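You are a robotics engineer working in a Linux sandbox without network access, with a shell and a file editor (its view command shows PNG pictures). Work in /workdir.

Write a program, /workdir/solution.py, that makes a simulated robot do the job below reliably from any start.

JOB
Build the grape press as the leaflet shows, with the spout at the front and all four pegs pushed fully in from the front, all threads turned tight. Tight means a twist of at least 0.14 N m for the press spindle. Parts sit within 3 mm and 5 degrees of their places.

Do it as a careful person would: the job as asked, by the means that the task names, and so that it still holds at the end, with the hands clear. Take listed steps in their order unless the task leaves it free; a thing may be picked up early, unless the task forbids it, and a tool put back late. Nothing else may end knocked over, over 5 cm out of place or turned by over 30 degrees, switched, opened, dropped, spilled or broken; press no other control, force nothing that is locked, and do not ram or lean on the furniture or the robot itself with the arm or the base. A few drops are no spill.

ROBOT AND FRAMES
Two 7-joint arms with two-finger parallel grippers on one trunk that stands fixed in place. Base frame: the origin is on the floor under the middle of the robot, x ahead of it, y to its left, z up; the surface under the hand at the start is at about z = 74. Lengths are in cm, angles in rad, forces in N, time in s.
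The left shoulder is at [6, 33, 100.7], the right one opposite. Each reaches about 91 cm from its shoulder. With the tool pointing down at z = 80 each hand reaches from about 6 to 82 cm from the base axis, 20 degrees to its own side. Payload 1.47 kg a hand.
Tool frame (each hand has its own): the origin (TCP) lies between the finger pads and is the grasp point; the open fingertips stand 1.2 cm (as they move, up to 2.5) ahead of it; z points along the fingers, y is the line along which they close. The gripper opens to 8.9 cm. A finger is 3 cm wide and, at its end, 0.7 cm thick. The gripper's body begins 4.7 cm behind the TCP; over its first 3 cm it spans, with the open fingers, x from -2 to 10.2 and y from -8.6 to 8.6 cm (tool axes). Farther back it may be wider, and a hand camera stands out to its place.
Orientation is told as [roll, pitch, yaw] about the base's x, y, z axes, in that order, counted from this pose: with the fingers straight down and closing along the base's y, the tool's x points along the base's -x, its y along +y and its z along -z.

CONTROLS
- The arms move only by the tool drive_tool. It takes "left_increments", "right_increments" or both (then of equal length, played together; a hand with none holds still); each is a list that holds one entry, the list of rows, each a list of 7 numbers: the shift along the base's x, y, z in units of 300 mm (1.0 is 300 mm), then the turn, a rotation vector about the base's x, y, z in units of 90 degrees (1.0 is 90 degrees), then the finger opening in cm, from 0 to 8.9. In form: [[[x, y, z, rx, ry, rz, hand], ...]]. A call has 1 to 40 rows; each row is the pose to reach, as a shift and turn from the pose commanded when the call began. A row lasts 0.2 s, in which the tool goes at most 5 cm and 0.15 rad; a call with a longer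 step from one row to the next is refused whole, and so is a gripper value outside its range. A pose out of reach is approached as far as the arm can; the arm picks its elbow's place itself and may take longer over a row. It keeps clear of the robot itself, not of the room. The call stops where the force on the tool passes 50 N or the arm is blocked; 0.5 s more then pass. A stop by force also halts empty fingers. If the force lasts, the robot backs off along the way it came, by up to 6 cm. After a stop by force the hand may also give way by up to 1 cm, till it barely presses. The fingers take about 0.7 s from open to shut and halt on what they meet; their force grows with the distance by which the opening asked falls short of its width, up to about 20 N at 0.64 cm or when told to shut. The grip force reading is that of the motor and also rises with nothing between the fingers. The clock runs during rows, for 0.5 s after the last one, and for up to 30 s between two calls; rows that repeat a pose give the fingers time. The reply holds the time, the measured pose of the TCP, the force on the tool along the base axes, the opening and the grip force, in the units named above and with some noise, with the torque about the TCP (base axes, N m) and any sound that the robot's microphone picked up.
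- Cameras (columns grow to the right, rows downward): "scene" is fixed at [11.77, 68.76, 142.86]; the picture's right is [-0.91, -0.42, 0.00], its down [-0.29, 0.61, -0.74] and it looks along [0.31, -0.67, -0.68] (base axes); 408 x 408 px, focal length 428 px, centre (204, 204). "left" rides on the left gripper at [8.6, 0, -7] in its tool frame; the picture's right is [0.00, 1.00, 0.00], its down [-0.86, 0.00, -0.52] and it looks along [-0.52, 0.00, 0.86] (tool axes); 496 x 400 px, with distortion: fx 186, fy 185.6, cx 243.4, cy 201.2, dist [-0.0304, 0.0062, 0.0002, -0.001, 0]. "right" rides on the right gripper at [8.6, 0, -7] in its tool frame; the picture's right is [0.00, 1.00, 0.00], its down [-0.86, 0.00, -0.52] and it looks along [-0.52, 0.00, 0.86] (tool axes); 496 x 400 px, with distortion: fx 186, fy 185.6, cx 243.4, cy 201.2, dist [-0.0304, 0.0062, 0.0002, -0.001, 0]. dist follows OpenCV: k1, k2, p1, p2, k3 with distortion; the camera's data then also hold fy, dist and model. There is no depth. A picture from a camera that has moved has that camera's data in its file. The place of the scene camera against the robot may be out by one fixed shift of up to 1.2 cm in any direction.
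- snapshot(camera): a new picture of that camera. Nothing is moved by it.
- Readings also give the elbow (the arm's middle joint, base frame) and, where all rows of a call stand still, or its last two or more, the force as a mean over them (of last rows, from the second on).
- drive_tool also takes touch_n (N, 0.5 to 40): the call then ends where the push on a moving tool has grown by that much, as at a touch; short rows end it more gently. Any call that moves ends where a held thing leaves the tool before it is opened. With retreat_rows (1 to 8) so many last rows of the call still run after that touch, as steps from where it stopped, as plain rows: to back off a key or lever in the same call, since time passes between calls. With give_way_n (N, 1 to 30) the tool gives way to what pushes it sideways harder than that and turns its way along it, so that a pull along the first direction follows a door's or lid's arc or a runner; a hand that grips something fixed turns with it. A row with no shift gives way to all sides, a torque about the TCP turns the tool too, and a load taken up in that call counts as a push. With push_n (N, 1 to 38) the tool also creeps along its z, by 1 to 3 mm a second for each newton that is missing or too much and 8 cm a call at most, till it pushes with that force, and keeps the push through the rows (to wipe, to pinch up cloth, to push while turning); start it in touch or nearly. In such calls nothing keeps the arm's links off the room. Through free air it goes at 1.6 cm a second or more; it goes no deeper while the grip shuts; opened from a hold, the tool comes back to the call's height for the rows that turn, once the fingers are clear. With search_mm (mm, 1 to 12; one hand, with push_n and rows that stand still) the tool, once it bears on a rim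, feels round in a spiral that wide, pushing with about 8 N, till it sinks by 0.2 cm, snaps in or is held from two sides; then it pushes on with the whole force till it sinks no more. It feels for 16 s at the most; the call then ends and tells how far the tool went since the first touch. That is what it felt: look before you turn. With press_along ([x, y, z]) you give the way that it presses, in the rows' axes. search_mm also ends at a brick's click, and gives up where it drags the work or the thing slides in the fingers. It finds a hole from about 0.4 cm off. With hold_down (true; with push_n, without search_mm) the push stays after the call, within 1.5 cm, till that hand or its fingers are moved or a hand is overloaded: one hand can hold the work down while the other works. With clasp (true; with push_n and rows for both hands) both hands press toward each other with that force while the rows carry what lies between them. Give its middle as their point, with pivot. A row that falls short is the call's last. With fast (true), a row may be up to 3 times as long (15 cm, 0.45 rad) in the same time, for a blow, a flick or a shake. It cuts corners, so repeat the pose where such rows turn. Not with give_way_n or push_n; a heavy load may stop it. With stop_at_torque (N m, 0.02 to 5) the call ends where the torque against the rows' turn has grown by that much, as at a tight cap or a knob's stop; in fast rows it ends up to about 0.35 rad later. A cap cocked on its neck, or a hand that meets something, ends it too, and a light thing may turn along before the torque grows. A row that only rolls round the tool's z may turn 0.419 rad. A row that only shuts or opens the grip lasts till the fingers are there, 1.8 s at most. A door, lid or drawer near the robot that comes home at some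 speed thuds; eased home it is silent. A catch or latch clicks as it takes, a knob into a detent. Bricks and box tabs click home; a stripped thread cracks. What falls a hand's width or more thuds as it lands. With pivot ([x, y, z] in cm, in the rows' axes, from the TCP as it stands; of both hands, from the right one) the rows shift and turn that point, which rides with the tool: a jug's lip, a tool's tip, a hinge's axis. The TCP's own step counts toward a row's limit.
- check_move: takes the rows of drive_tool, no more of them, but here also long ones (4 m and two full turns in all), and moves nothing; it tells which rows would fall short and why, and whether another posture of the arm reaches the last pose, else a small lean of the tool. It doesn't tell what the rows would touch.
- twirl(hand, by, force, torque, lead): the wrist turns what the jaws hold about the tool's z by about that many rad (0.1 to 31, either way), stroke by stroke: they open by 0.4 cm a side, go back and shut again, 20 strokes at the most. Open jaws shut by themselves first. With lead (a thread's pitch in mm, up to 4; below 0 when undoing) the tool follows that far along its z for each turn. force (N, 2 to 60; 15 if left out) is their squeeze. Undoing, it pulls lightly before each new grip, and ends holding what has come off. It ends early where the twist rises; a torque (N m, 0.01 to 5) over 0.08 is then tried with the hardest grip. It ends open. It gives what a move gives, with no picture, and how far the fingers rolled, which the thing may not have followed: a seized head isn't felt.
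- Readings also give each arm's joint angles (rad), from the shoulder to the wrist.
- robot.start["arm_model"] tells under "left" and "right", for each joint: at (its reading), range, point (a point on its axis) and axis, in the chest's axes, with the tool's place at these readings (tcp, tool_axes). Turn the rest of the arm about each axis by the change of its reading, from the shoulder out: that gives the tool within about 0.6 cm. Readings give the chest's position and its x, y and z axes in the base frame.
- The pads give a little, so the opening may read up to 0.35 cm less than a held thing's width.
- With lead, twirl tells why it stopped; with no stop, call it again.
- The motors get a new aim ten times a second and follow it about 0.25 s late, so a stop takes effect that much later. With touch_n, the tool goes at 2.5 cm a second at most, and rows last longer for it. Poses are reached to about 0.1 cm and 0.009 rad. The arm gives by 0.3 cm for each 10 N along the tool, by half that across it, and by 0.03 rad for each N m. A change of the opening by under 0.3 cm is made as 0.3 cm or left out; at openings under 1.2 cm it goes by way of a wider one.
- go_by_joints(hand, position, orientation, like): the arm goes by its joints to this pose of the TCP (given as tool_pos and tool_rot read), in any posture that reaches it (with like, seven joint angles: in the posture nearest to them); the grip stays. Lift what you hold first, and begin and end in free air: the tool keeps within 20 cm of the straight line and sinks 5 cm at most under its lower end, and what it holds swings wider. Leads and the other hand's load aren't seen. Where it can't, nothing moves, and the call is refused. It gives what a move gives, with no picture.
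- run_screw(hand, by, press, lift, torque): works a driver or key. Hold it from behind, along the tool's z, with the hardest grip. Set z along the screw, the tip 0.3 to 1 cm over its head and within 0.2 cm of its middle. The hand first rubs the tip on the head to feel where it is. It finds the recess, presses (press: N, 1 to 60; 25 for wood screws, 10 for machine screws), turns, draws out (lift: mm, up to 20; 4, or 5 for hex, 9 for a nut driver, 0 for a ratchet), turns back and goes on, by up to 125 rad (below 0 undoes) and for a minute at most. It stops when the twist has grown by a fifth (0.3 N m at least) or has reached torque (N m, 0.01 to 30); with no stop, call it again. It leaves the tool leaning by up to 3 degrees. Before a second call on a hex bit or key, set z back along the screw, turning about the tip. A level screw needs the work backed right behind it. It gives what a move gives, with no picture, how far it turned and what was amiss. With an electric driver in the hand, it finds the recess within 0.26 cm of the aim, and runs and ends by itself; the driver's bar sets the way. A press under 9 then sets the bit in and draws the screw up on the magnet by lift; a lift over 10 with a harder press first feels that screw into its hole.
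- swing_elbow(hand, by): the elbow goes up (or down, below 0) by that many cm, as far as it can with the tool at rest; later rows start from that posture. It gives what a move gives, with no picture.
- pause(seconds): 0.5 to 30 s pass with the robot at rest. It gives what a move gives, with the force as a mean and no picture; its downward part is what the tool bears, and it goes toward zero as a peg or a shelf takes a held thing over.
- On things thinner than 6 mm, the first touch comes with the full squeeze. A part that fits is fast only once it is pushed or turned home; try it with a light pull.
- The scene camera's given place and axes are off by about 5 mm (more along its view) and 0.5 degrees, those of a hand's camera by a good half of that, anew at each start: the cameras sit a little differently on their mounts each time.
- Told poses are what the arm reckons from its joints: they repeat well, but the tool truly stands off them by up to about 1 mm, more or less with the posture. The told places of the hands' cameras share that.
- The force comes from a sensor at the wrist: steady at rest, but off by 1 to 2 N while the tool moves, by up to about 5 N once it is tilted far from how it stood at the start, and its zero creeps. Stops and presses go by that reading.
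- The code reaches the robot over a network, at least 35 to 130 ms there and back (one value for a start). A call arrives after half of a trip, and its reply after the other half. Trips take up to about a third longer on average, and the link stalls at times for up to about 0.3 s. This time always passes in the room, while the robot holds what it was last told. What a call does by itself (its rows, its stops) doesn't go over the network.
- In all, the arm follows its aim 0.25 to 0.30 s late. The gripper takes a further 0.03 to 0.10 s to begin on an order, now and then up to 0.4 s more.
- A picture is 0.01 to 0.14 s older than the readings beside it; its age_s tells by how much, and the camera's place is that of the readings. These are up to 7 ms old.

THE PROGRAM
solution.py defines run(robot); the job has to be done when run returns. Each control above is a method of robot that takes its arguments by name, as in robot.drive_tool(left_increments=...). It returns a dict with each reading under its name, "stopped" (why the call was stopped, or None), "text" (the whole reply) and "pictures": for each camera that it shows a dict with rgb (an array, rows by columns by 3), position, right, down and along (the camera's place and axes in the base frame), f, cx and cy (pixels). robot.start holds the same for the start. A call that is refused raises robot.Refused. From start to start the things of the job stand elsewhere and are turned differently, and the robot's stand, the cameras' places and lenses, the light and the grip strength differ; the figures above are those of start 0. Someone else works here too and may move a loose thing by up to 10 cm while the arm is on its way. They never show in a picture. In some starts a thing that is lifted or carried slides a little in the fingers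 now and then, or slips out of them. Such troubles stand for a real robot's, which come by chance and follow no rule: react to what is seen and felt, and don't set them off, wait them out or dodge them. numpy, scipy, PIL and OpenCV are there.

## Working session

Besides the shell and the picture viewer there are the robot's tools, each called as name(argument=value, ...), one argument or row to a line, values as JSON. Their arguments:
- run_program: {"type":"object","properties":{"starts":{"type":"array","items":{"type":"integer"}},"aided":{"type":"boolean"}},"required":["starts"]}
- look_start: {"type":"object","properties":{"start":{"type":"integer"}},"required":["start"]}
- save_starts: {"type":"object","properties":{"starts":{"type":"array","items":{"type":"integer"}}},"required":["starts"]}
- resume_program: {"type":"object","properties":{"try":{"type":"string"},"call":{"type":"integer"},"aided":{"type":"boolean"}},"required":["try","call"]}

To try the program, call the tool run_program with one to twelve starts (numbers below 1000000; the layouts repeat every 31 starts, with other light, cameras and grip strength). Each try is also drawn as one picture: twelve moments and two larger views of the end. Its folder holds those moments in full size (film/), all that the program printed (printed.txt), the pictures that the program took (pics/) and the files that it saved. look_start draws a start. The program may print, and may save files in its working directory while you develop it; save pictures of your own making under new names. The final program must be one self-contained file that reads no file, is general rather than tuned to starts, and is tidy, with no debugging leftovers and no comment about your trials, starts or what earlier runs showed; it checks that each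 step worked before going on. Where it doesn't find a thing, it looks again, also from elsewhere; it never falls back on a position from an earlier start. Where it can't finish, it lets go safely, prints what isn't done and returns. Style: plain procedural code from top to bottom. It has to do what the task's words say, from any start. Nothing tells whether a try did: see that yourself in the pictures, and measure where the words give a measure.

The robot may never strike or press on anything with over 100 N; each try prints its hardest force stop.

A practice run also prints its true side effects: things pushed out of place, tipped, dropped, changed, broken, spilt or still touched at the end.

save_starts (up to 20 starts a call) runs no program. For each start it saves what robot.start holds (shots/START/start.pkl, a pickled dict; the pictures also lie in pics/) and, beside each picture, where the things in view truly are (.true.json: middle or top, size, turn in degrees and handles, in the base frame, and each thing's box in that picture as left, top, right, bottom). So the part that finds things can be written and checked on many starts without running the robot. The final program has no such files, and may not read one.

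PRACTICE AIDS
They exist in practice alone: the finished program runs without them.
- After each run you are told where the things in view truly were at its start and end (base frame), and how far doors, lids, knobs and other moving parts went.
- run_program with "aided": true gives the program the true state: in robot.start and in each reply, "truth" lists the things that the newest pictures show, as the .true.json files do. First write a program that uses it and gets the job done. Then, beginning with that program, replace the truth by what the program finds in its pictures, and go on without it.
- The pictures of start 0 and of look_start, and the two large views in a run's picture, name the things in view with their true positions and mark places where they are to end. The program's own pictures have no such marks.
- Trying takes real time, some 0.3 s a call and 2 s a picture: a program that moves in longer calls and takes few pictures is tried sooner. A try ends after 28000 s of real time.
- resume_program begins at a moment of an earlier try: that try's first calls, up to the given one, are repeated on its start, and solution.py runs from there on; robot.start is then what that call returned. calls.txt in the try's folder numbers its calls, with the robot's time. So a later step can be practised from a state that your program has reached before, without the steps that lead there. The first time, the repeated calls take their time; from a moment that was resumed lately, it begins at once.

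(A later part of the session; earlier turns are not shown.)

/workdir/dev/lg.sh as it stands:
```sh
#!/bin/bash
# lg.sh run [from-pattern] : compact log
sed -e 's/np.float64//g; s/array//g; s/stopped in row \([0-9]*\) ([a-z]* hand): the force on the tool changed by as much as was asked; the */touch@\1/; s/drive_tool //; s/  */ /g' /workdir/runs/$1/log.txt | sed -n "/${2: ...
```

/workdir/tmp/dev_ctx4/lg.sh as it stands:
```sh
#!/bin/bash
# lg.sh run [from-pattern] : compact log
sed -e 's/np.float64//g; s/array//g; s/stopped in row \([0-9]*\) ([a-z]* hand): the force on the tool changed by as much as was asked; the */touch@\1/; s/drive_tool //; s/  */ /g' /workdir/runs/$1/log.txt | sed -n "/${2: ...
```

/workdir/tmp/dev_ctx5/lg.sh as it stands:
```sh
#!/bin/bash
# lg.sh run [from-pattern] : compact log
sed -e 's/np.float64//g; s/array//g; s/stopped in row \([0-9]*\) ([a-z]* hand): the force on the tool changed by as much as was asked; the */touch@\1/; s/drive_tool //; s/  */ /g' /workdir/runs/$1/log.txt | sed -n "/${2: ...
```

```bash
cd /workdir/dev; cat s2_see.py s3_find.py
```

```text
# ---------------------------------------------------------------- pictures

# Colours relative to the table top, as (yellowness, redness, brightness): the mean and the spread of each shade.
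SHADES = (("table", (0, 0, 0.03), (0.022, 0.014, 0.16)), ("table", (0.02, 0, -0.4), (0.03, 0.018, 0.25)),
          ("table", (0.09, 0.015, -1.0), (0.06, 0.03, 0.3)),
          ("maple", (0.19, -0.03, 0.13), (0.05, 0.016, 0.15)), ("maple", (0.22, -0.015, -0.4), (0.08, 0.022, 0.3)),
          ("oak", (0.39, 0.055, -0.27), (0.08, 0.024, 0.15)), ("oak", (0.44, 0.06, -0.8), (0.1, 0.035, 0.3)),
          ("walnut", (0.2, 0.13, -0.95), (0.11, 0.04, 0.35)), ("walnut", (0.1, 0.075, -0.6), (0.06, 0.03, 0.25)),
          ("red", (-0.01, 0.7, -1.1), (0.06, 0.2, 0.35)), ("red", (-0.03, 0.28, -0.55), (0.05, 0.1, 0.25)),
          ("paper", (-0.11, -0.022, 0.43), (0.028, 0.018, 0.12)), ("steel", (-0.09, -0.01, -0.1), (0.028, 0.02, 0.22)),
          ("clay", (0.2, 0.38, -0.58), (0.07, 0.03, 0.18)), ("clay", (0.42, 0.34, -0.8), (0.14, 0.06, 0.25)),
          ("floor", (0.38, 0.22, -0.15), (0.12, 0.06, 0.25)), ("green", (0.3, -0.65, -0.35), (0.14, 0.2, 0.35)),
          ("dark", (-0.1, 0.02, -1.3), (0.15, 0.1, 0.5)))
COLOURS = tuple(dict.fromkeys(name for name, _, _ in SHADES))
PALETTE = {kind: {piece.colour for piece in shape} - {None} for kind, shape in SHAPES.items()}
PALETTE.update({"plate": {"maple"}, "block": {"walnut", "steel"}})


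def camera_on(hand, picture):
    """The pose, in the tool's frame, of the hand's camera that took this picture."""
    pose = shift(picture["position"])
    pose[:3, :3] = Rotation.from_matrix([picture["right"], picture["down"], picture["along"]]).as_matrix().T
    return inv(tool(hand)) @ pose


def camera(view):
    """The camera's axes (as rows) and place, with what has been learnt of how it sits on its mount."""
    mount = state.mounts[view.hand]
    return Rotation.from_rotvec(mount[3:]).as_matrix() @ view.axes, view.place + mount[:3] @ view.axes


def project(view, points):
    """Pixels of the points, and the points in the camera's frame."""
    axes, place = camera(view)
    local = (points - place) @ axes.T
    x, y = np.moveaxis(local[..., :2] / local[..., 2:].clip(0.5), -1, 0)
    k1, k2, p1, p2, k3 = view.lens
    r2 = (x * x + y * y).clip(None, 4)
    gain = 1 + r2 * (k1 + r2 * (k2 + r2 * k3))
    bent = [x * gain + 2 * p1 * x * y + p2 * (r2 + 2 * x * x), y * gain + p1 * (r2 + 2 * y * y) + 2 * p2 * x * y]
    return np.stack(bent, axis=-1) * view.focal + view.centre, local


def pixel_index(view, points):
    """For each point its pixel in the flattened picture; 0, which is never free, where it isn't in view."""
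    pixels, local = project(view, points)
    height, width = view.free.shape
    column, row = np.moveaxis(np.rint(pixels).astype(np.int32), -1, 0)
    index = (row * width + column) * ((local[..., 2] > 2) & (column >= 0) & (column < width) & (row >= 0) & (row < height))
    return index * view.free.ravel()[index]


def silhouette(view, shape, pose):
    mask = np.zeros(view.free.shape, np.uint8)
    for piece in shape:
        pixels, local = project(view, apply(pose, skin([piece], 1.5)))
        if (local[:, 2] > 2).all():
            cv2.fillConvexPoly(mask, cv2.convexHull(np.rint(pixels).astype(np.int32)), 1)
    return mask > 0


def read_view(hand, picture):
    rgb = picture["rgb"][:int(picture["cy"] + 0.7 * picture["fy"])].astype(np.float32)  # the rest shows the hand
    red, green, blue = cv2.split(np.log(cv2.GaussianBlur(rgb, (0, 0), 0.7) + 8))
    pose = tool(hand) @ state.cameras[hand]
    view = SimpleNamespace(
        hand=hand, place=pose[:3, 3], axes=pose[:3, :3].T, lens=np.array(picture["dist"], float),
        focal=np.array([picture["f"], picture["fy"]]), centre=np.array([picture["cx"], picture["cy"]]),
        contrast=cv2.GaussianBlur(cv2.cvtColor(rgb / 255, cv2.COLOR_RGB2Lab) * np.float32([1, 1.5, 1.5]), (0, 0), 0.6),
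        tint=cv2.merge([green - blue, red - green - 0.55 * (green - blue), green]), free=np.zeros(green.shape, bool))
    view.free[4:-4, 4:-4] = True
    opening = state.reply[hand + "_grip_width"]
    fingers = finger_shape(opening)
    pads = silhouette(view, [piece for piece in fingers if piece.centre[2] > fingertip(opening) - 3], tool(hand))
    links = silhouette(view, grown(fingers + [box((0, 0, fingertip(opening) - 6), (2.4, opening + 11, 2), "black")], 0.3),
                       tool(hand))
    black = red < np.median(red[pads]) + 0.6
    view.free &= ~ndimage.binary_dilation(pads | links & black, iterations=4)
    return view


def snapshot(hand):
    return read_view(hand, state.robot.snapshot(camera=hand)["pictures"][hand])


def table_tint(views):
    """The commonest colour that these pictures show on the middle of the table."""
    spots = np.array([(x, y, TABLE) for x in range(32, 66) for y in range(-55, 55)])
    indices = [pixel_index(view, spots) for view in views]
    seen = np.vstack([view.tint.reshape(-1, 3)[index[index > 0]] for view, index in zip(views, indices)])
    tint = np.median(seen, axis=0)
    for _ in range(8):
        tint = np.average(seen, axis=0, weights=np.exp(-(((seen - tint) / (0.06, 0.04, 0.3)) ** 2).sum(axis=1)))
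    return tint


def colours(view):
    """For each colour, how likely each pixel of the flattened picture is to show it."""
    if not hasattr(view, "colours"):
        tint = (view.tint.reshape(-1, 3) - state.tints[view.hand]).astype(np.float32)
        odds = {name: np.zeros(len(tint), np.float32) for name in COLOURS}
        for name, mean, spread in SHADES:
            odds[name] += (1 + (((tint - np.float32(mean)) / np.float32(spread)) ** 2).sum(axis=1) / 6) ** -4.5 \
                / np.prod(spread)
        total = sum(odds.values())
        view.colours, view.tint = {name: (value / total).astype(np.float16) for name, value in odds.items()}, None
    return view.colours


# ---------------------------------------------------------------- fitting shapes to the edges in pictures

def outline(shape, eye, step):
    """Points on a shape's edges and on its outline as seen from the eye, their directions, and each one's line."""
    lines = []
    for piece in (piece for piece in shape if piece.edged):
        along = [np.linspace(-1, 1, max(2, int(2 * h / step))) * max(0.3, 1 - 0.25 / max(h, 0.01)) for h in piece.half]
        if piece.slant is not None:
            lines.append((piece, np.outer(max(along, key=len), piece.slant), piece.slant * piece.half / norm(piece.half)))
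            continue
        if piece.axis is None:
            for a, s, t in product(range(3), BOTH, BOTH):
                if piece.half[a] > 0.2:
                    lines.append((piece, np.outer(along[a], SAME[a, :3]) + s * SAME[(a + 1) % 3, :3]
                                  + t * SAME[(a + 2) % 3, :3], SAME[a, :3]))
            continue
        axis, u, v = (SAME[(piece.axis + k) % 3, :3] for k in range(3))
        radius, to_eye = piece.half @ u, eye - piece.centre
        angles = np.linspace(0, 2 * np.pi, max(12, int(6.3 * radius / step)), endpoint=False)[:, None]
        ring, tangent = np.cos(angles) * u + np.sin(angles) * v, np.cos(angles) * v - np.sin(angles) * u
        lines += [(piece, ring + s * axis, tangent) for s in (BOTH if piece.half @ axis else (1,))]
        if piece.colour and np.hypot(to_eye @ u, to_eye @ v) > radius:
            for s in BOTH:
                angle = np.arctan2(to_eye @ v, to_eye @ u) + s * np.arccos(radius / np.hypot(to_eye @ u, to_eye @ v))
                lines.append((piece, np.outer(along[piece.axis], axis) + np.cos(angle) * u + np.sin(angle) * v, axis))
    return (np.vstack([piece.centre + piece.half * unit for piece, unit, _ in lines]),
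            np.vstack([np.broadcast_to(direction, unit.shape) for _, unit, direction in lines]),
            np.concatenate([np.full(len(unit), k) for k, (_, unit, _) in enumerate(lines)]))


def hidden(thing, eye, points):
    """Which of the points the thing hides from the eye."""
    eye = (eye - thing.pose[:3, 3]) @ thing.pose[:3, :3]
    rays = (points - thing.pose[:3, 3]) @ thing.pose[:3, :3] - eye + 1e-9
    covered = np.zeros(len(points), bool)
    for piece in thing.shape:
        if piece.colour is None:
            continue
        half, start = piece.half - 0.04, eye - piece.centre
        a, b = (-half - start) / rays, (half - start) / rays
        enter, leave = np.minimum(a, b).max(axis=1), np.maximum(a, b).min(axis=1)
        if piece.axis is not None:
            across = np.arange(3) != piece.axis
            square, mixed = (rays[:, across] ** 2).sum(axis=1), rays[:, across] @ start[across]
            root = np.sqrt((mixed ** 2 - square * (start[across] @ start[across] - half[piece.axis - 1] ** 2)).clip(0))
            enter, leave = np.maximum(enter, (-mixed - root) / square), np.minimum(leave, (-mixed + root) / square)
            ends = start[across] + np.stack([enter, leave.clip(None, 1)])[..., None] * rays[:, across]
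            enter[(norm(ends, axis=2) < piece.bore + 0.04).all(axis=0)] = 1
        covered |= (enter < leave) & (enter < 1) & (leave > 0)
    return covered


def in_sight(view, thing, points):
    """Which of these points on the thing the picture shows, given all that is known to be in the way."""
    eye = camera(view)[1]
    shown = pixel_index(view, points) > 0
    shown[shown] = ~hidden(thing, eye, points[shown])
    to_thing = middle(thing) - eye
    for other in obstacles(thing):
        to_other = middle(other) - eye
        apart = norm(np.cross(to_other, to_thing)) / norm(to_thing)
        if shown.any() and apart < SIZE[other.kind] + SIZE[thing.kind]:
            shown[shown] = ~hidden(other, eye, points[shown])
    return shown


def visible_edges(view, thing):
    """The edge points, in the thing's frame, that the picture should show on their own, and their normals in it."""
    eye = apply(inv(thing.pose), camera(view)[1])[0]
    points, directions, lines = outline(thing.shape, eye, max(0.3, norm(middle(thing) - camera(view)[1]) / 60))
    shown = in_sight(view, thing, apply(thing.pose, points))
    points, directions, lines = points[shown], directions[shown], lines[shown]
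    pixels, local = project(view, apply(thing.pose, points))
    tangents = project(view, apply(thing.pose, points + 0.05 * directions))[0] - pixels
    lengths = norm(tangents, axis=1)
    normals = tangents[:, ::-1] * (-1, 1) / lengths[:, None].clip(1e-9)
    usable = lengths > 0.015 * view.focal[0] / local[:, 2]
    i, j = cKDTree(pixels).query_pairs(6, output_type="ndarray").T
    gap = np.abs(((pixels[i] - pixels[j]) * normals[i]).sum(axis=1))
    crowded = (lines[i] != lines[j]) & (np.abs((normals[i] * normals[j]).sum(axis=1)) > 0.9) & (gap > 0.02) & (gap < 2.5)
    usable[i[crowded]] = usable[j[crowded]] = False
    return points[usable], normals[usable]


def find_edges(view, pixels, normals, reach):
    """How far along each normal the picture has an edge, and how strong that is (0 to 1)."""
    steps = np.arange(-reach - 1, reach + 1.01, 0.5)
    profile = 0
    for aside in (-1.2, 0, 1.2):
        spots = (pixels + aside * normals[:, ::-1] * (1, -1))[:, None] + steps[:, None] * normals[:, None]
        profile = profile + cv2.remap(view.contrast, spots.astype(np.float32), None, cv2.INTER_LINEAR,
                                      borderMode=cv2.BORDER_REPLICATE) / 3
    slope, steps = norm(profile[:, 2:] - profile[:, :-2], axis=2), steps[2:-2]
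    before, here, after = slope[:, :-2], slope[:, 1:-1], slope[:, 2:]
    merit = np.where((here >= before) & (here > after), here.clip(None, 15) * np.exp(-(steps / reach) ** 2), 0)
    best = np.arange(len(pixels)), merit.argmax(axis=1)
    bend = (before[best] - 2 * here[best] + after[best]).clip(None, -1e-6)
    strength = np.where(merit[best] > 0, ((here[best] - 1.5) / 5).clip(0, 1), 0)
    return np.where(strength > 0, steps[best[1]] + 0.25 * (before[best] - after[best]) / bend, 0), strength


def leeway(travel, degrees, axes=np.eye(3), pivot=np.zeros(3)):
    """The stiffness of a belief that a pose is right within so many cm along and degrees about the axes.

    The pivot, given from the thing's middle, is the point that this holds for.
    """
    motion = np.kron(np.eye(2), axes.T)
    motion[:3, 3:] = axes.T @ np.cross(np.eye(3), pivot).T
    spread = np.concatenate([np.broadcast_to(travel, 3), np.radians(np.broadcast_to(degrees, 3))])
    return motion.T @ np.diag(spread ** -2.0) @ motion


ON_TABLE = leeway((2, 2, 0.005), (0.02, 0.02, 15))
ANYHOW = leeway(1.5, 12)
SEATED = leeway(0.4, 3)
MOUNT = leeway(0.3, 0.4)


def fit(things, views, beliefs, reaches, calibrate=False):
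    """Moves the things till their edges lie on those in the pictures; with calibrate, the cameras' mounts too."""
    size = 6 * len(things) + 12
    moved = np.zeros(size)
    moved[-12:] = np.concatenate([state.mounts[hand] for hand in HANDS]) * calibrate
    stiffness = np.zeros((size, size))
    for k, belief in enumerate(list(beliefs) + [MOUNT] * 2):
        stiffness[6 * k:6 * k + 6, 6 * k:6 * k + 6] = belief
    for step, reach in enumerate(reaches):
        if step % 2 == 0:
            edges = [(k, view, *visible_edges(view, thing)) for k, thing in enumerate(things) for view in views
                     if norm(middle(thing) - view.place) < 70 and np.dot(middle(thing) - view.place, view.axes[2]) > 0]
        slopes, offsets, weights = [np.zeros((0, size))], [[]], [[]]
        for k, view, points, normals in edges:
            if len(points) == 0:
                continue
            world = apply(things[k].pose, points)
            pixels, local = project(view, world)
            offset, strength = find_edges(view, pixels, normals, reach)
            pull = np.c_[normals, -(normals * local[:, :2]).sum(axis=1) / local[:, 2]] * view.focal[0] / local[:, 2:]
            push = pull @ camera(view)[0]
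            slope = np.zeros((len(points), size))
            slope[:, 6 * k:6 * k + 6] = np.c_[push, np.cross(world - middle(things[k]), push)]
            if calibrate:
                column = size - 12 + 6 * HANDS.index(view.hand)
                slope[:, column:column + 6] = np.c_[-pull, np.cross(local, pull)]
            slopes.append(slope)
            offsets.append(offset)
            weights.append(strength * min(0.5, 40 / len(points)) * 1.2 / (1 + (14 / local[:, 2]) ** 2))
        slopes, offsets, weights = np.vstack(slopes), np.concatenate(offsets), np.concatenate(weights)
        change = np.zeros(size)
        for scale in (1.0, 0.6, 0.4, 0.3, 0.25):
            weighted = slopes.T * (weights / (1 + ((offsets - slopes @ change) / (scale * reach)) ** 2))
            change = np.linalg.solve(weighted @ slopes + stiffness, weighted @ offsets - stiffness @ moved)
        moved += change
        for k, thing in enumerate(things):
            centre, spin = middle(thing), np.eye(4)
            spin[:3, :3] = Rotation.from_rotvec(change[6 * k + 3:6 * k + 6]).as_matrix()
            thing.pose = shift(centre + change[6 * k:6 * k + 3]) @ spin @ shift(-centre) @ thing.pose
        if calibrate:
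            state.mounts = dict(zip(HANDS, moved[-12:].reshape(2, 6).copy()))


def likeness(thing, views):
    """How well the pictures show the thing where it is thought to be, by its edges and its colours (0 to 1)."""
    surfaces = [skin([piece], 0.7) for piece in thing.shape if piece.colour]
    pieces = np.concatenate([np.full(len(points), k) for k, points in enumerate(surfaces)])
    surface = apply(thing.pose, np.vstack(surfaces))
    edges, matching, seen = [np.zeros(4)], np.full(len(surfaces), 2.0), np.full(len(surfaces), 4.0)
    for view in views:
        points, normals = visible_edges(view, thing)
        if len(points):
            pixels, local = project(view, apply(thing.pose, points))
            offset, strength = find_edges(view, pixels, normals, 3 + 2 * (local[:, 2].min() < 15))
            edges.append(strength * np.exp(-(offset / np.maximum(1.2, 0.14 * view.focal[0] / local[:, 2])) ** 2))
            shown = in_sight(view, thing, surface)
            index = pixel_index(view, surface[shown])
            np.add.at(matching, pieces[shown], sum(colours(view)[name][index] for name in PALETTE[thing.kind]))
            np.add.at(seen, pieces[shown], 1)
    return np.concatenate(edges).mean() * np.exp(0.5 * np.average(np.log(matching / seen), weights=np.sqrt(seen)))

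# ---------------------------------------------------------------- finding the things on the table

INVENTORY = ("base", "beam", "post holder", "peg holder", "pan", "basket", "leaflet", "plate", "post", "post", "spindle",
             "peg", "peg", "peg", "peg", "block")
PLAUSIBLE, LIKELY, CONVINCING = 0.2, 0.27, 0.35
LEAFLET_FOOT = [box((0.4, 0, 1.2), (1.2, 42.0, 1.4), "paper")]
GRID = tuple(((FAR_CORNER - CORNER - 10 * Z) / CELL).astype(int))


def cell_centres(cells):
    return (np.stack(np.unravel_index(cells, GRID), axis=-1) + 0.5) * CELL + CORNER


def table_top(views):
    """The outline of the table that the robot stands at."""
    spots = cell_centres(np.arange(0, np.prod(GRID), GRID[2])) - CELL / 2 * Z
    indices = [pixel_index(view, spots) for view in views]
    votes = sum(np.where(index > 0, colours(view)["table"][index] - np.float32(0.5), 0) for view, index in zip(views, indices))
    patches = ndimage.label(ndimage.binary_opening(votes.reshape(GRID[:2]) > 0.3, iterations=3))[0].ravel()
    central = (patches > 0) & (np.abs(spots[:, :2] - (55, 0)) < (20, 50)).all(axis=1)
    return cv2.convexHull(spots[np.isin(patches, patches[central]), :2].astype(np.float32))


def over_table(spots):
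    """How far these spots are inside the table's outline."""
    corners = state.table[:, 0]
    sides = np.roll(corners, -1, axis=0) - corners
    inward = sides[:, ::-1] * (-1, 1) / norm(sides, axis=1)[:, None]
    return (spots[..., :2] @ inward.T - (corners * inward).sum(axis=1)).min(axis=-1)


def carve(views):
    """The cells of space over the table through which it isn't seen, and where each picture shows them."""
    columns = np.arange(0, np.prod(GRID), GRID[2])
    kept = []
    for cells in np.array_split(columns[over_table(cell_centres(columns)) > -3, None] + np.arange(GRID[2]), 40):
        cells = cells.ravel()
        centres, votes = cell_centres(cells), np.zeros(len(cells), np.float32)
        for view in views:
            index = pixel_index(view, centres)
            votes += np.where(index > 0, colours(view)["table"][index] - np.float32(0.3), 0)
            keep = votes < 1.5
            cells, centres, votes = cells[keep], centres[keep], votes[keep]
        indices = np.array([cells] + [pixel_index(view, centres) for view in views], np.int32)
        kept.append(indices[:, (indices[1:] > 0).sum(axis=0) > 1])
    kept = np.hstack(kept)
    return SimpleNamespace(cells=kept[0], indices=kept[1:], views=views,
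                           spoken_for=[np.zeros(view.free.size, np.uint16) for view in views])


def speak_for(space, thing):
    """Marks the thing's own colours in its outline as explained, so that they don't count for another thing."""
    for view, marks in zip(space.views, space.spoken_for):
        mask = silhouette(view, grown(thing.shape, 0.3), thing.pose).ravel()
        for name in {"leaflet": COLOURS[1:], "beam": ("oak", "walnut", "green")}.get(thing.kind, PALETTE[thing.kind]):
            marks[mask] |= 1 << COLOURS.index(name)


def evidence(space, palette):
    """For each cell, from -1 to 1, how well the pictures agree that it is filled with these colours."""
    total = np.zeros(len(space.cells), np.float32)
    for view, index, marks in zip(space.views, space.indices, space.spoken_for):
        vote = np.zeros(view.free.size, np.float32)
        for name, share in colours(view).items():
            if name in palette:
                vote += share * (marks & 1 << COLOURS.index(name) == 0)
            else:
                vote -= share * np.float32(1.0 if name in ("table", "paper", "floor") else 0.3)
        if "paper" in palette:
            vote = cv2.morphologyEx(vote.reshape(view.free.shape), cv2.MORPH_CLOSE, np.ones((41, 41))).ravel()
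        vote[0] = 0
        total += vote[index]
    volume = np.full(np.prod(GRID), -0.8, np.float32)
    volume[space.cells] = total / ((space.indices > 0).sum(axis=0) + 1)
    return volume


def stances(kind, anyhow):
    """The turns in which a thing is looked for: as it rests on the table or, with anyhow, also leaning."""
    if not anyhow:
        widest = {"basket": 0, "plate": 0, "block": 0, "leaflet": 30, "pan": 180, "spindle": 180, "peg": 180}.get(kind, 90)
        return [turn(Z, yaw) @ rest for rest in RESTS[kind] for yaw in range(-widest, widest + 1, 5)]
    rolls = (0,) if kind in ROUND else range(0, 360 if kind == "pan" else 180, 45)
    return [turn(Z, yaw) @ turn(Y, lean) @ turn(Z, roll) for lean in range(0, 91 if kind == "post" else 181, 10)
            for yaw in np.linspace(0, 360, 1 + int(35 * np.sin(np.radians(lean))), endpoint=False) for roll in rolls]


def proposals(kind, volume, anyhow, count):
    """The poses in which the thing's shape best fills the cells of its colours, with none of them round it."""
    shape = LEAFLET_FOOT if kind == "leaflet" else SHAPES[kind]
    centre = shape[0].centre if kind == "leaflet" else CENTRE[kind]
    rng = np.random.default_rng(0)
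    core = [rng.permutation(skin([piece], 0.4)) for piece in grown(shape, -0.3)]
    shares = np.sqrt([len(points) for points in core])
    core = rng.permutation(np.vstack([points[:int(100 * share / shares.sum())] for points, share in zip(core, shares)]))
    halo = rng.permutation(skin(grown(shape, 1.2), 0.7))[:80]
    strides = np.array([GRID[1] * GRID[2], GRID[2], 1])
    filled = np.flatnonzero(volume > 0.1)
    spots = cell_centres(filled)
    filled = filled[(over_table(spots) > 0) & (np.hypot(spots[:, 0] - 6, np.abs(spots[:, 1]) - 33) < 83)]
    filled = filled if len(filled) < 20000 or not anyhow else rng.choice(filled, 20000, replace=False)
    found, turns = [], stances(kind, anyhow)
    for stance in turns:
        inner, outer = (np.rint((points - centre) @ stance[:3, :3].T / CELL).astype(int) for points in (core, halo))
        outer = outer[(outer[:, 2] <= inner[:, 2].max()) & (outer[:, 2] >= inner[:, 2].min())]
        level = apply(stance, centre)[0, 2]
        cells = filled if anyhow else filled[filled % GRID[2] == int(level / CELL)]
        for used, keep in ((8, 300), (100, 6 + 200 // len(turns))):
            scores = volume.take(cells[:, None] + inner[:used] @ strides, mode="clip").mean(axis=1) \
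                - 0.6 * volume.take(cells[:, None] + outer[:used] @ strides, mode="clip").clip(0).mean(axis=1)
            best = np.argsort(-scores)[:keep]
            cells, scores = cells[best], scores[best]
        for score, place in zip(scores, cell_centres(cells)):
            place = place if anyhow else np.array([*place[:2], TABLE + level])
            found.append((score, shift(place - apply(stance, centre)[0]) @ stance))
    chosen = []
    for score, pose in sorted(found, key=lambda item: -item[0]):
        if score > -0.2 and len(chosen) < count and not any(near(kind, pose, other, 1.2, 15) for other in chosen):
            chosen.append(pose)
    return chosen


def offset(kind, pose, other):
    """How far, in cm and in degrees, a thing in this pose is from looking like one in the other."""
    if kind in ROUND:
        angle = np.arccos(np.clip(pose[:3, 2] @ other[:3, 2], -1, 1))
    else:
        angle = min(norm(turn_between(pose @ alike, other)) for alike in ALIKE[kind])
    return norm(apply(pose - other, CENTRE[kind])), np.degrees(angle)


def near(kind, pose, other, travel, degrees):
    distance, angle = offset(kind, pose, other)
    return distance < travel and angle < degrees


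def at_rest(thing):
    """The nearest pose in which the thing rests on the table."""
    options = []
    for rest, alike in product(RESTS[thing.kind], ALIKE[thing.kind]):
        spin = thing.pose @ alike @ inv(rest)
        stance = turn(Z, np.degrees(np.arctan2(spin[1, 0] - spin[0, 1], spin[0, 0] + spin[1, 1]))) @ rest
        options.append(shift((*(middle(thing) - apply(stance, CENTRE[thing.kind])[0])[:2], TABLE)) @ stance)
    return min(options, key=lambda pose: offset(thing.kind, thing.pose, pose)[1])


def best_views(thing, views, count=8):
    """The nearest pictures that show most of the thing."""
    points = apply(thing.pose, skin(thing.shape, 2.0))
    worth = [(pixel_index(view, points) > 0).mean() ** 2 / norm(view.place - middle(thing)) for view in views]
    return [views[k] for k in np.argsort(worth)[::-1][:count] if worth[k] > 0]


def tried_out(kind, pose, belief, views):
    """A thing fitted to the pictures from this first guess, with the merit that it has there."""
    thing = new_thing(kind, pose)
    thing.belief, views = belief, best_views(thing, views)
    fit([thing], views, [belief], (6, 5, 4, 3, 2.5, 2.5))
    points = apply(thing.pose, skin(thing.shape, 1.0))
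    clash = -min([points[:, 2].min() - TABLE] + [distance_to(t.shape, apply(inv(t.pose), points)).min()
                                                 for t in obstacles() if belief is not SEATED])
    thing.merit = likeness(thing, views) * (0.92 if belief is ANYHOW else 1) - 0.2 * max(0, clash - 0.7)
    return thing


def search(kind, space):
    """The likeliest thing of this kind among what isn't accounted for; None if there is no likely one."""
    volume = evidence(space, PALETTE[kind])
    guesses = [(pose, ON_TABLE) for pose in proposals(kind, volume, False, 10)]
    if kind == "pan":  # one wall of the spout is easily taken for the other
        guesses += [(pose @ turn(Z, yaw), ON_TABLE) for pose, _ in guesses[:1] for yaw in (-20, -10, 10, 20)]
    for holder in state.things:
        if (kind, holder.kind) == ("peg", "peg holder"):
            slots = [holder.pose @ alike @ shift((-2.75, y, 2.4)) @ LYING for alike in ALIKE[holder.kind] for y in PEG_SLOTS]
            guesses += [(pose, SEATED) for pose in slots]
    guesses += [(thing.pose, SEATED) for thing in state.lost if thing.kind == kind]
    found = [tried_out(kind, pose, belief, space.views) for pose, belief in guesses
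             if not any(t.kind == kind and near(kind, t.pose, pose, 3 if belief is SEATED else 1, 181) for t in state.things)]
    if kind in ("post", "spindle") or kind in PARTS and max((t.merit for t in found), default=0) < CONVINCING:
        leaning = [tried_out(kind, pose, ANYHOW, space.views) for pose in proposals(kind, volume, True, 6)]
        found += leaning + [tried_out(kind, at_rest(t), ON_TABLE, space.views) for t in leaning
                            if near(kind, t.pose, at_rest(t), 0.8, 10)]
    return max((t for t in found if t.merit > (PLAUSIBLE if t.belief is SEATED else LIKELY)), key=lambda t: t.merit, default=None)


def missing():
    """The kinds of the things whose places aren't known, as often as one is missing."""
    kinds = list(INVENTORY)
    for thing in state.things:
        kinds.remove(thing.kind)
    return kinds


def find_clutter(space):
    """The dishes and jugs on the table, placed by their near sides, which the pictures show best."""
    found = []
    for kind in ("dish", "jug"):
        solid = (evidence(space, PALETTE[kind]) > 0.2).reshape(GRID)[..., int(3.2 / CELL)]
        patches, count = ndimage.label(ndimage.binary_opening(solid, iterations=2))
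        for patch in range(1, count + 1):
            spots = (np.argwhere(patches == patch) + 0.5) * CELL + CORNER[:2]
            if len(spots) * CELL ** 2 > 30:
                away = spots.mean(axis=0) - (45, 0)
                away /= norm(away)
                depth = (spots - spots.mean(axis=0)) @ away
                centre = spots.mean(axis=0) + away * (depth.min() + SHAPES[kind][0].half[0] - 0.5)
                found.append(new_thing(kind, shift((*centre, TABLE))))
    return found


def take_stock(views):
    """Checks the known things against these pictures of the whole table, and looks for the others."""
    first = state.table is None
    if first:
        state.tints = {hand: table_tint([view for view in views if view.hand == hand]) for hand in HANDS}
        state.table, state.clutter = table_top(views), []
    space = carve(views)
    for thing in [t for t in state.things if not t.fitted]:
        state.things = [t for t in state.things if t is not thing]
        again = tried_out(thing.kind, thing.pose, thing.belief, views)
        if again.merit > 0.75 * min(thing.merit, 0.6):
            thing.pose = again.pose
            state.things.append(thing)
    for thing in state.things:
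        speak_for(space, thing)
    for kind in missing():
        thing = search(kind, space)
        if thing:
            state.things.append(thing)
            speak_for(space, thing)
        if first and kind in ("base", "basket", "spindle"):
            fit(state.things, views, [t.belief for t in state.things], (5, 4, 3, 3, 2.5, 2.5), calibrate=True)
    if first:
        state.clutter = find_clutter(space)
        for thing in state.things:
            thing.merit = likeness(thing, best_views(thing, views))
```

resume_program(
  try="025_start4",
  call=545,
  aided=true,
)

```text
start 4: the program ran to its end; ended at 1043 s after 131 calls; force stops 2, the hardest at 53 N; side effects: none; picture: runs/026_start4/film.png
truly, at the start (base frame, cm): must pan middle [36.7, -16.2, 75.0], turned -103.0 degrees; grape basket middle [55.0, -24.8, 77.7], turned 29.0 degrees; pressing plate middle [37.0, -37.7, 76.1], turned 88.0 degrees; thrust block middle [57.2, -36.2, 75.2], turned 89.0 degrees; press beam middle [50.5, 36.6, 75.9], turned -90.0 degrees; press post middle [70.3, 25.8, 83.7], turned 82.0 degrees; walnut peg middle [36.9, 28.6, 76.5], turned -104.0 degrees; walnut peg middle [34.7, 19.6, 76.5], turned -104.0 degrees; press post middle [74.5, 40.0, 75.6], turned 57.0 degrees; walnut peg middle [35.8, 24.1, 76.5], turned -104.0 degrees; walnut peg middle [33.6, 15.1, 76.5], turned -104.0 degrees; press spindle middle [67.9, 0.8, 75.3], turned -88.0 degrees; peg holder middle [36.2, 21.7, 75.3], turned -104.0 degrees; post holder middle [59.5, 32.0, 75.9], turned -90.0 degrees
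truly, at the end (base frame, cm): must pan middle [48.6, 3.2, 81.0], turned -91.0 degrees; grape basket middle [50.0, 3.1, 84.1], turned 63.0 degrees; pressing plate middle [50.1, 3.0, 87.7], turned 131.0 degrees; thrust block middle [50.1, 3.0, 90.2], turned 136.0 degrees; press beam middle [50.0, 3.0, 94.3], turned -90.0 degrees; press post middle [50.0, -7.5, 86.2], turned 90.0 degrees; walnut peg middle [49.4, 13.4, 94.1], turned -90.0 degrees; walnut peg middle [49.4, 13.5, 78.1], turned -90.0 degrees; press post middle [50.0, 13.5, 86.2], turned -90.0 degrees; walnut peg middle [49.4, -7.6, 94.1], turned -90.0 degrees; walnut peg middle [49.4, -7.4, 78.1], turned -90.0 degrees; press spindle middle [50.0, 3.0, 96.3], turned 90.0 degrees
```

```bash
cd /workdir; dev/lg.sh 026_start4 . 260
```

```text
 861 c2 TRUTH hover [(' block', 50.1, 3.0, 90.2, 136.0), (' plate', 50.1, 3.0, 87.7, 131.0), ('pindle', 49.9, 3.0, 103.7, 90.0), ('s beam', 50.1, 3.1, 94.3, -90.0), ('ut peg', 49.5, -7.4, 94.1, -90.0), ('ut peg', 49.5, 13.6, 94.1, -90.0)] {'left': [-0.1, -0.1,
 863 c5 TRUTH before [(' block', 50.1, 3.0, 90.2, 136.0), (' plate', 50.1, 3.0, 87.7, 131.0), ('pindle', 49.9, 3.0, 101.8, 90.0), ('s beam', 50.1, 3.1, 94.3, -90.0), ('ut peg', 49.5, -7.4, 94.1, -90.0), ('ut peg', 49.5, 13.6, 94.1, -90.0)] {'left': [0.0, -0.2,
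 865 c8 TRUTH down True 1.52 [(' block', 50.1, 3.0, 90.2, 136.0), (' plate', 50.1, 3.0, 87.7, 131.0), ('pindle', 49.8, 2.9, 100.7, 90.0), ('s beam', 50.1, 3.1, 94.3, -90.0), ('ut peg', 49.5, -7.4, 94.1, -90.0), ('ut peg', 49.5, 13.6, 94.1, -90.0)] {'left': [0.
 867 c11 TRUTH down True 0.48 [(' block', 50.1, 3.0, 90.2, 136.0), (' plate', 50.1, 3.0, 87.7, 131.0), ('pindle', 49.9, 3.0, 99.7, 90.0), ('s beam', 50.1, 3.1, 94.3, -90.0), ('ut peg', 49.5, -7.4, 94.1, -90.0), ('ut peg', 49.5, 13.6, 94.1, -90.0)] {'left': [-0
 868 c14 TRUTH down True -0.01 [(' block', 50.1, 3.0, 90.2, 136.0), (' plate', 50.1, 3.0, 87.7, 131.0), ('pindle', 49.9, 3.0, 99.2, 90.0), ('s beam', 50.0, 3.1, 94.3, -90.0), ('ut peg', 49.4, -7.4, 94.1, -90.0), ('ut peg', 49.4, 13.6, 94.1, -90.0)] {'left': [0
 870 c17 TRUTH down True -0.11 [(' block', 50.1, 3.0, 90.2, 136.0), (' plate', 50.1, 3.0, 87.7, 131.0), ('pindle', 49.8, 3.0, 99.2, 90.0), ('s beam', 49.9, 3.0, 94.3, -90.0), ('ut peg', 48.8, 13.4, 94.1, -89.0), ('ut peg', 49.0, -7.5, 94.1, -89.0)] {'left': [1
 871 c20 TRUTH down False -0.11 [(' block', 50.1, 3.0, 90.2, 136.0), (' plate', 50.1, 3.0, 87.7, 131.0), ('pindle', 49.9, 3.0, 99.2, 90.0), ('s beam', 49.9, 3.0, 94.3, -90.0), ('ut peg', 48.8, 13.4, 94.1, -88.0), ('ut peg', 49.1, -7.5, 94.1, -89.0)] {'left': [
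 872 c23 TRUTH open [(' block', 50.1, 3.0, 90.2, 136.0), (' plate', 50.1, 3.0, 87.7, 131.0), ('pindle', 50.0, 3.0, 99.1, 90.0), ('s beam', 50.0, 3.0, 94.3, -90.0), ('ut peg', 48.9, 13.4, 94.1, -88.0), ('ut peg', 49.2, -7.5, 94.1, -89.0)] {'left': [0.1, -0.4, 0
 874 c26 TRUTH back [(' block', 50.1, 3.0, 90.2, 136.0), (' plate', 50.1, 3.0, 87.7, 131.0), ('pindle', 50.0, 3.0, 99.1, 90.0), ('s beam', 50.0, 3.0, 94.3, -90.0), ('ut peg', 48.9, 13.4, 94.1, -88.0), ('ut peg', 49.2, -7.5, 94.1, -89.0)] {'left': [-0.1, -0.2, 
 884 c34 fit#1 spindle m0.51 moved [-0.02 -0.01 -0.05] [-0.2 0.6 -0.5] err[ 0.05 -0.01 -0.01] t0
 884 c36 TRUTH checked [(' block', 50.1, 3.0, 90.2, 136.0), (' plate', 50.1, 3.0, 87.7, 131.0), ('pindle', 50.0, 3.0, 99.1, 90.0), ('s beam', 50.0, 3.0, 94.3, -90.0), ('ut peg', 48.9, 13.4, 94.1, -88.0), ('ut peg', 49.2, -7.5, 94.1, -89.0)] {'left': [0.1, -0.1
 887 c39 fit#2 spindle m0.45 moved [-0.06 0.02 -0.05] [-0.2 -0.4 0.3] err[-0.01 0.01 -0.05] t0
 896 c44 stroke False idle -0.02 [-0.01, 0.31, 0.0] z 103.78 J7 -0.953
 900 c47 fit#3 spindle m0.50 moved [-0.17 0.01 -0.02] [-0.1 -1. 0.1] err[ 0.05 -0.07 -0.14] t0
 911 c52 stroke False idle -0.01 [0.07, 0.2, 0.01] z 103.43 J7 -0.962
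 914 c55 fit#4 spindle m0.55 moved [-0.1 -0.02 -0.03] [ 0.2 -0.5 -0.2] err[-0.03 0.02 -0.14] t0
 924 c60 stroke False idle -0.02 [-0.05, 0.23, 0.01] z 103.0 J7 -0.958
 928 c63 fit#5 spindle m0.54 moved [-0.08 0.01 -0.01] [-0.1 -0.5 -0.1] err[ 0.07 -0.06 -0.2 ] t0
 939 c68 stroke False idle -0.01 [-0.02, 0.28, 0.0] z 102.68 J7 -0.958
 942 c71 fit#6 spindle m0.55 moved [-0.07 -0.01 -0.03] [ 0.1 -0.4 -0. ] err[-0.06 -0. -0.19] t0
 953 c76 stroke False idle -0.01 [-0.07, 0.31, 0.01] z 102.25 J7 -0.958
 956 c79 fit#7 spindle m0.56 moved [-0.09 0.01 -0.01] [ 0. -0.5 0. ] err[ 0.06 -0.06 -0.25] t0
 967 c84 stroke False idle -0.02 [0.02, 0.11, 0.0] z 101.84 J7 -0.951
 970 c87 fit#8 spindle m0.56 moved [-0.13 0.02 -0.01] [-0.1 -0.9 0. ] err[-0.03 0.05 -0.2 ] t0
 981 c92 stroke False idle -0.02 [-0.02, 0.31, 0.0] z 101.51 J7 -0.953
 984 c95 fit#9 spindle m0.54 moved [-0.06 0.02 0.01] [-0.1 -0.4 -0. ] err[ 0.07 -0.07 -0.24] t0
 991 c100 ~ {'push_n': 4, 'stop_at_torque': 0.08} stopped in row 16 (left hand): the torque grew by the amount asked; the commanded pose is [] F [[0.1, 0.2, 1.5]]
 995 c101 ~ {'stop_at_torque': 0.39} stopped in row 30 (left hand): the torque grew by the amount asked; the commanded pose is [] F [[0.1, 0.1, -0.1]]
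1003 c101 stroke True idle -0.02 [-0.01, 0.01, 0.1] z 101.26 J7 -1.178
1006 c103 True
1006 c105 TRUTH tight [(' block', 50.1, 3.0, 90.2, 136.0), (' plate', 50.1, 3.0, 87.7, 131.0), ('pindle', 50.0, 3.0, 96.3, 90.0), ('s beam', 50.0, 3.0, 94.3, -90.0), ('ut peg', 49.0, 13.5, 94.1, -89.0), ('ut peg', 49.3, -7.5, 94.1, -89.0)] {'left': [0.4, 0.1, 
1018 c112 reseat True ['|', (0.16, 0.1)]
1018 c115 TRUTH reseat [(' block', 50.1, 3.0, 90.2, 136.0), (' plate', 50.1, 3.0, 87.7, 131.0), ('pindle', 50.0, 3.0, 96.3, 90.0), ('s beam', 50.0, 3.0, 94.3, -90.0), ('ut peg', 49.3, -7.5, 94.1, -89.0), ('ut peg', 49.4, 13.4, 94.1, -90.0)] {'left': [0.5, -0.2
1032 c122 reseat True ['|', (0.19, -0.2)]
1032 c125 TRUTH reseat [(' block', 50.1, 3.0, 90.2, 136.0), (' plate', 50.1, 3.0, 87.7, 131.0), ('pindle', 50.0, 3.0, 96.3, 90.0), ('s beam', 50.0, 3.0, 94.3, -90.0), ('ut peg', 49.4, -7.6, 94.1, -90.0), ('ut peg', 49.4, 13.4, 94.1, -90.0)] {'left': [0.2, -0.1
```

```bash
cd /workdir; grep TRUTH runs/026_start4/log.txt | sed -e 's/np.float64//g' | awk -F'{' '{print substr($1,1,32), $2}'; dev/lg.sh 025_start4 "PLAN peg" 220 | grep -v "fit#\|INHAND\|sits" | head -60; cat runs/026_start4/printed.txt | tail -5
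```

```text
 861 c2 TRUTH hover [(' block',  'left': [-0.1, -0.1, -0.3], 'right': [0.1, -0.2, 0.5]}
 863 c5 TRUTH before [(' block', 'left': [0.0, -0.2, -0.5], 'right': [0.1, -0.2, 0.6]}
 865 c8 TRUTH down True 1.52 [(' 'left': [0.1, -0.3, -0.5], 'right': [0.1, -0.1, 0.6]}
 867 c11 TRUTH down True 0.48 [( 'left': [-0.2, -0.3, -0.3], 'right': [0.2, -0.2, 0.5]}
 868 c14 TRUTH down True -0.01 [ 'left': [0.8, -0.3, 0.4], 'right': [0.1, -0.2, 0.5]}
 870 c17 TRUTH down True -0.11 [ 'left': [1.3, 0.0, 2.2], 'right': [0.2, -0.2, 0.6]}
 871 c20 TRUTH down False -0.11  'left': [1.2, -0.1, 0.7], 'right': [0.1, -0.2, 0.5]}
 872 c23 TRUTH open [(' block',  'left': [0.1, -0.4, 0.1], 'right': [0.3, -0.1, 0.6]}
 874 c26 TRUTH back [(' block',  'left': [-0.1, -0.2, -0.1], 'right': [0.2, -0.2, 0.7]}
 884 c36 TRUTH checked [(' block 'left': [0.1, -0.1, 0.2], 'right': [0.3, -0.4, 0.4]}
1006 c105 TRUTH tight [(' block' 'left': [0.4, 0.1, -0.3], 'right': [0.1, -0.2, 0.5]}
1018 c115 TRUTH reseat [(' block 'left': [0.5, -0.2, -0.1], 'right': [0.3, 0.0, 0.4]}
1032 c125 TRUTH reseat [(' block 'left': [0.2, -0.1, 0.0], 'right': [0.2, -0.2, 0.4]}
 484 c321 PLAN peg 12s ('peg', ([34., 15., 77.]), 'right', (2.1), 'tilt15 dir73 cam[ 1. -0.2 0. ]', 'tilt45 dir90 cam[ 1. -0. -0.]', '')
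 512 c336 pick peg True w 1.76
 533 c349 feel 0.06 [-0.2, -0.3, 0.6]
 533 c349 insert True off [-0.06 -0. -0.02] F [-0.2, -0.3, 0.6] w 1.76
 567 c365 home True ['|', -0.04, 0.03]
 567 c365 PLAN peg 3s ('peg', ([35., 20., 77.]), 'right', (2.6), 'tilt22 dir30 cam[-0.9 0.3 -0.3]', 'tilt15 dir-0 cam[-1. 0. -0.3]', '')
 590 c381 pick peg True w 1.81
 600 c387 feel -0.05 [-0.1, -0.2, 0.4]
 600 c387 insert True off [ 0.05 -0.02 0.02] F [-0.1, -0.2, 0.4] w 1.81
 620 c395 home True ['|', -0.02, -0.01]
 620 c395 PLAN beam 1s ('beam', ([51., 37., 76.]), 'left', (0.9), 'tilt0 dir-53 cam[-0. 1. -0.]', 'tilt0 dir-97 cam[ 0. 1. -0.]', '')
 645 c413 pick beam True w 4.81
 659 c421 feel -0.07 [0.1, 0.2, -2.1]
 659 c421 insert True off [ 0.05 0. -0.07] F [0.1, 0.2, -2.1] w 4.81
 669 c429 PLAN peg 4s ('peg', ([37., 29., 77.]), 'right', (1.6), 'tilt15 dir74 cam[ 1. -0.2 0. ]', 'tilt1 dir-175 cam[ 1. -0. -0.]', '')
 699 c445 pick peg True w 1.81
 706 c451 feel 2.56 [-0.8, -0.4, 0.2]
 710 c454 feel 2.53 [-0.8, -0.1, 0.4]
 717 c457 feel -0.04 [0.1, -0.4, 0.4]
 717 c457 insert True off [0.04 0.03 0.34] F [0.1, -0.4, 0.4] w 1.81
 737 c466 ~ {'touch_n': 35} stopped in row 9 (right hand): the force on the tool passed its limit at 52 N (the reading [] F [[-5.1, -1.7, 1.4]]
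 746 c473 home True ['|', 0.13, -0.12]
 746 c473 PLAN peg 1s ('peg', ([36., 24., 77.]), 'right', (1.8), 'tilt1 dir-14 cam[ 1. -0.2 0. ]', 'tilt15 dir-89 cam[ 1. -0. 0.]', '')
 760 c483 pick peg True w 1.76
 772 c492 feel 2.46 [-2.4, -1.4, 1.0]
 778 c496 feel 2.46 [-1.6, -0.5, -0.2]
 786 c500 feel -0.02 [0.0, -0.2, -0.1]
 786 c500 insert True off [0.02 0.05 0.19] F [0.0, -0.2, -0.1] w 1.76
 809 c510 ~ {'touch_n': 35} stopped in row 5 (right hand): the force on the tool passed its limit at 53 N (the reading [] F [[-8.6, -2.8, 3.3]]
 818 c517 home True ['|', 0.12, 0.31, 0.12]
 818 c517 PLAN spindle 1s ('spindle', ([68., 1., 75.]), 'left', (5.6), 'tilt10 dir-127 cam[-1. -0. 0.1]', 'tilt90 dir8 cam[0. 0. 1.]', '')
 846 c533 pick spindle True w 2.05
 867 c547 feel -0.11 [0.5, -0.6, 0.2]
 867 c547 insert True off [ 0.08 0.01 -0.11] F [0.5, -0.6, 0.2] w 2.05
 891 c564 twist [0.02, 0.15, 0.01] z 103.76 J7 -0.946
 904 c572 twist [0.06, 0.11, 0.02] z 103.34 J7 -0.942
 918 c580 twist [0.0, 0.07, 0.01] z 103.05 J7 -0.948
 932 c588 twist [-0.05, 0.15, 0.01] z 102.62 J7 -0.942
 946 c596 twist [-0.01, 0.08, 0.0] z 102.37 J7 -0.939
 960 c604 twist [-0.06, 0.29, 0.01] z 101.9 J7 -0.946
 975 c612 twist [-0.02, 0.25, 0.0] z 101.59 J7 -0.946
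 984 c620 ~ {'push_n': 4, 'stop_at_torque': 0.1} stopped in row 16 (left hand): the torque grew by the amount asked; the commanded pose is [] F [[0.2, -0.3, 1.3]]
 993 c622 twist [-0.02, 0.01, 0.29] z 101.31 J7 -0.963
1001 c627 END real 1234
```

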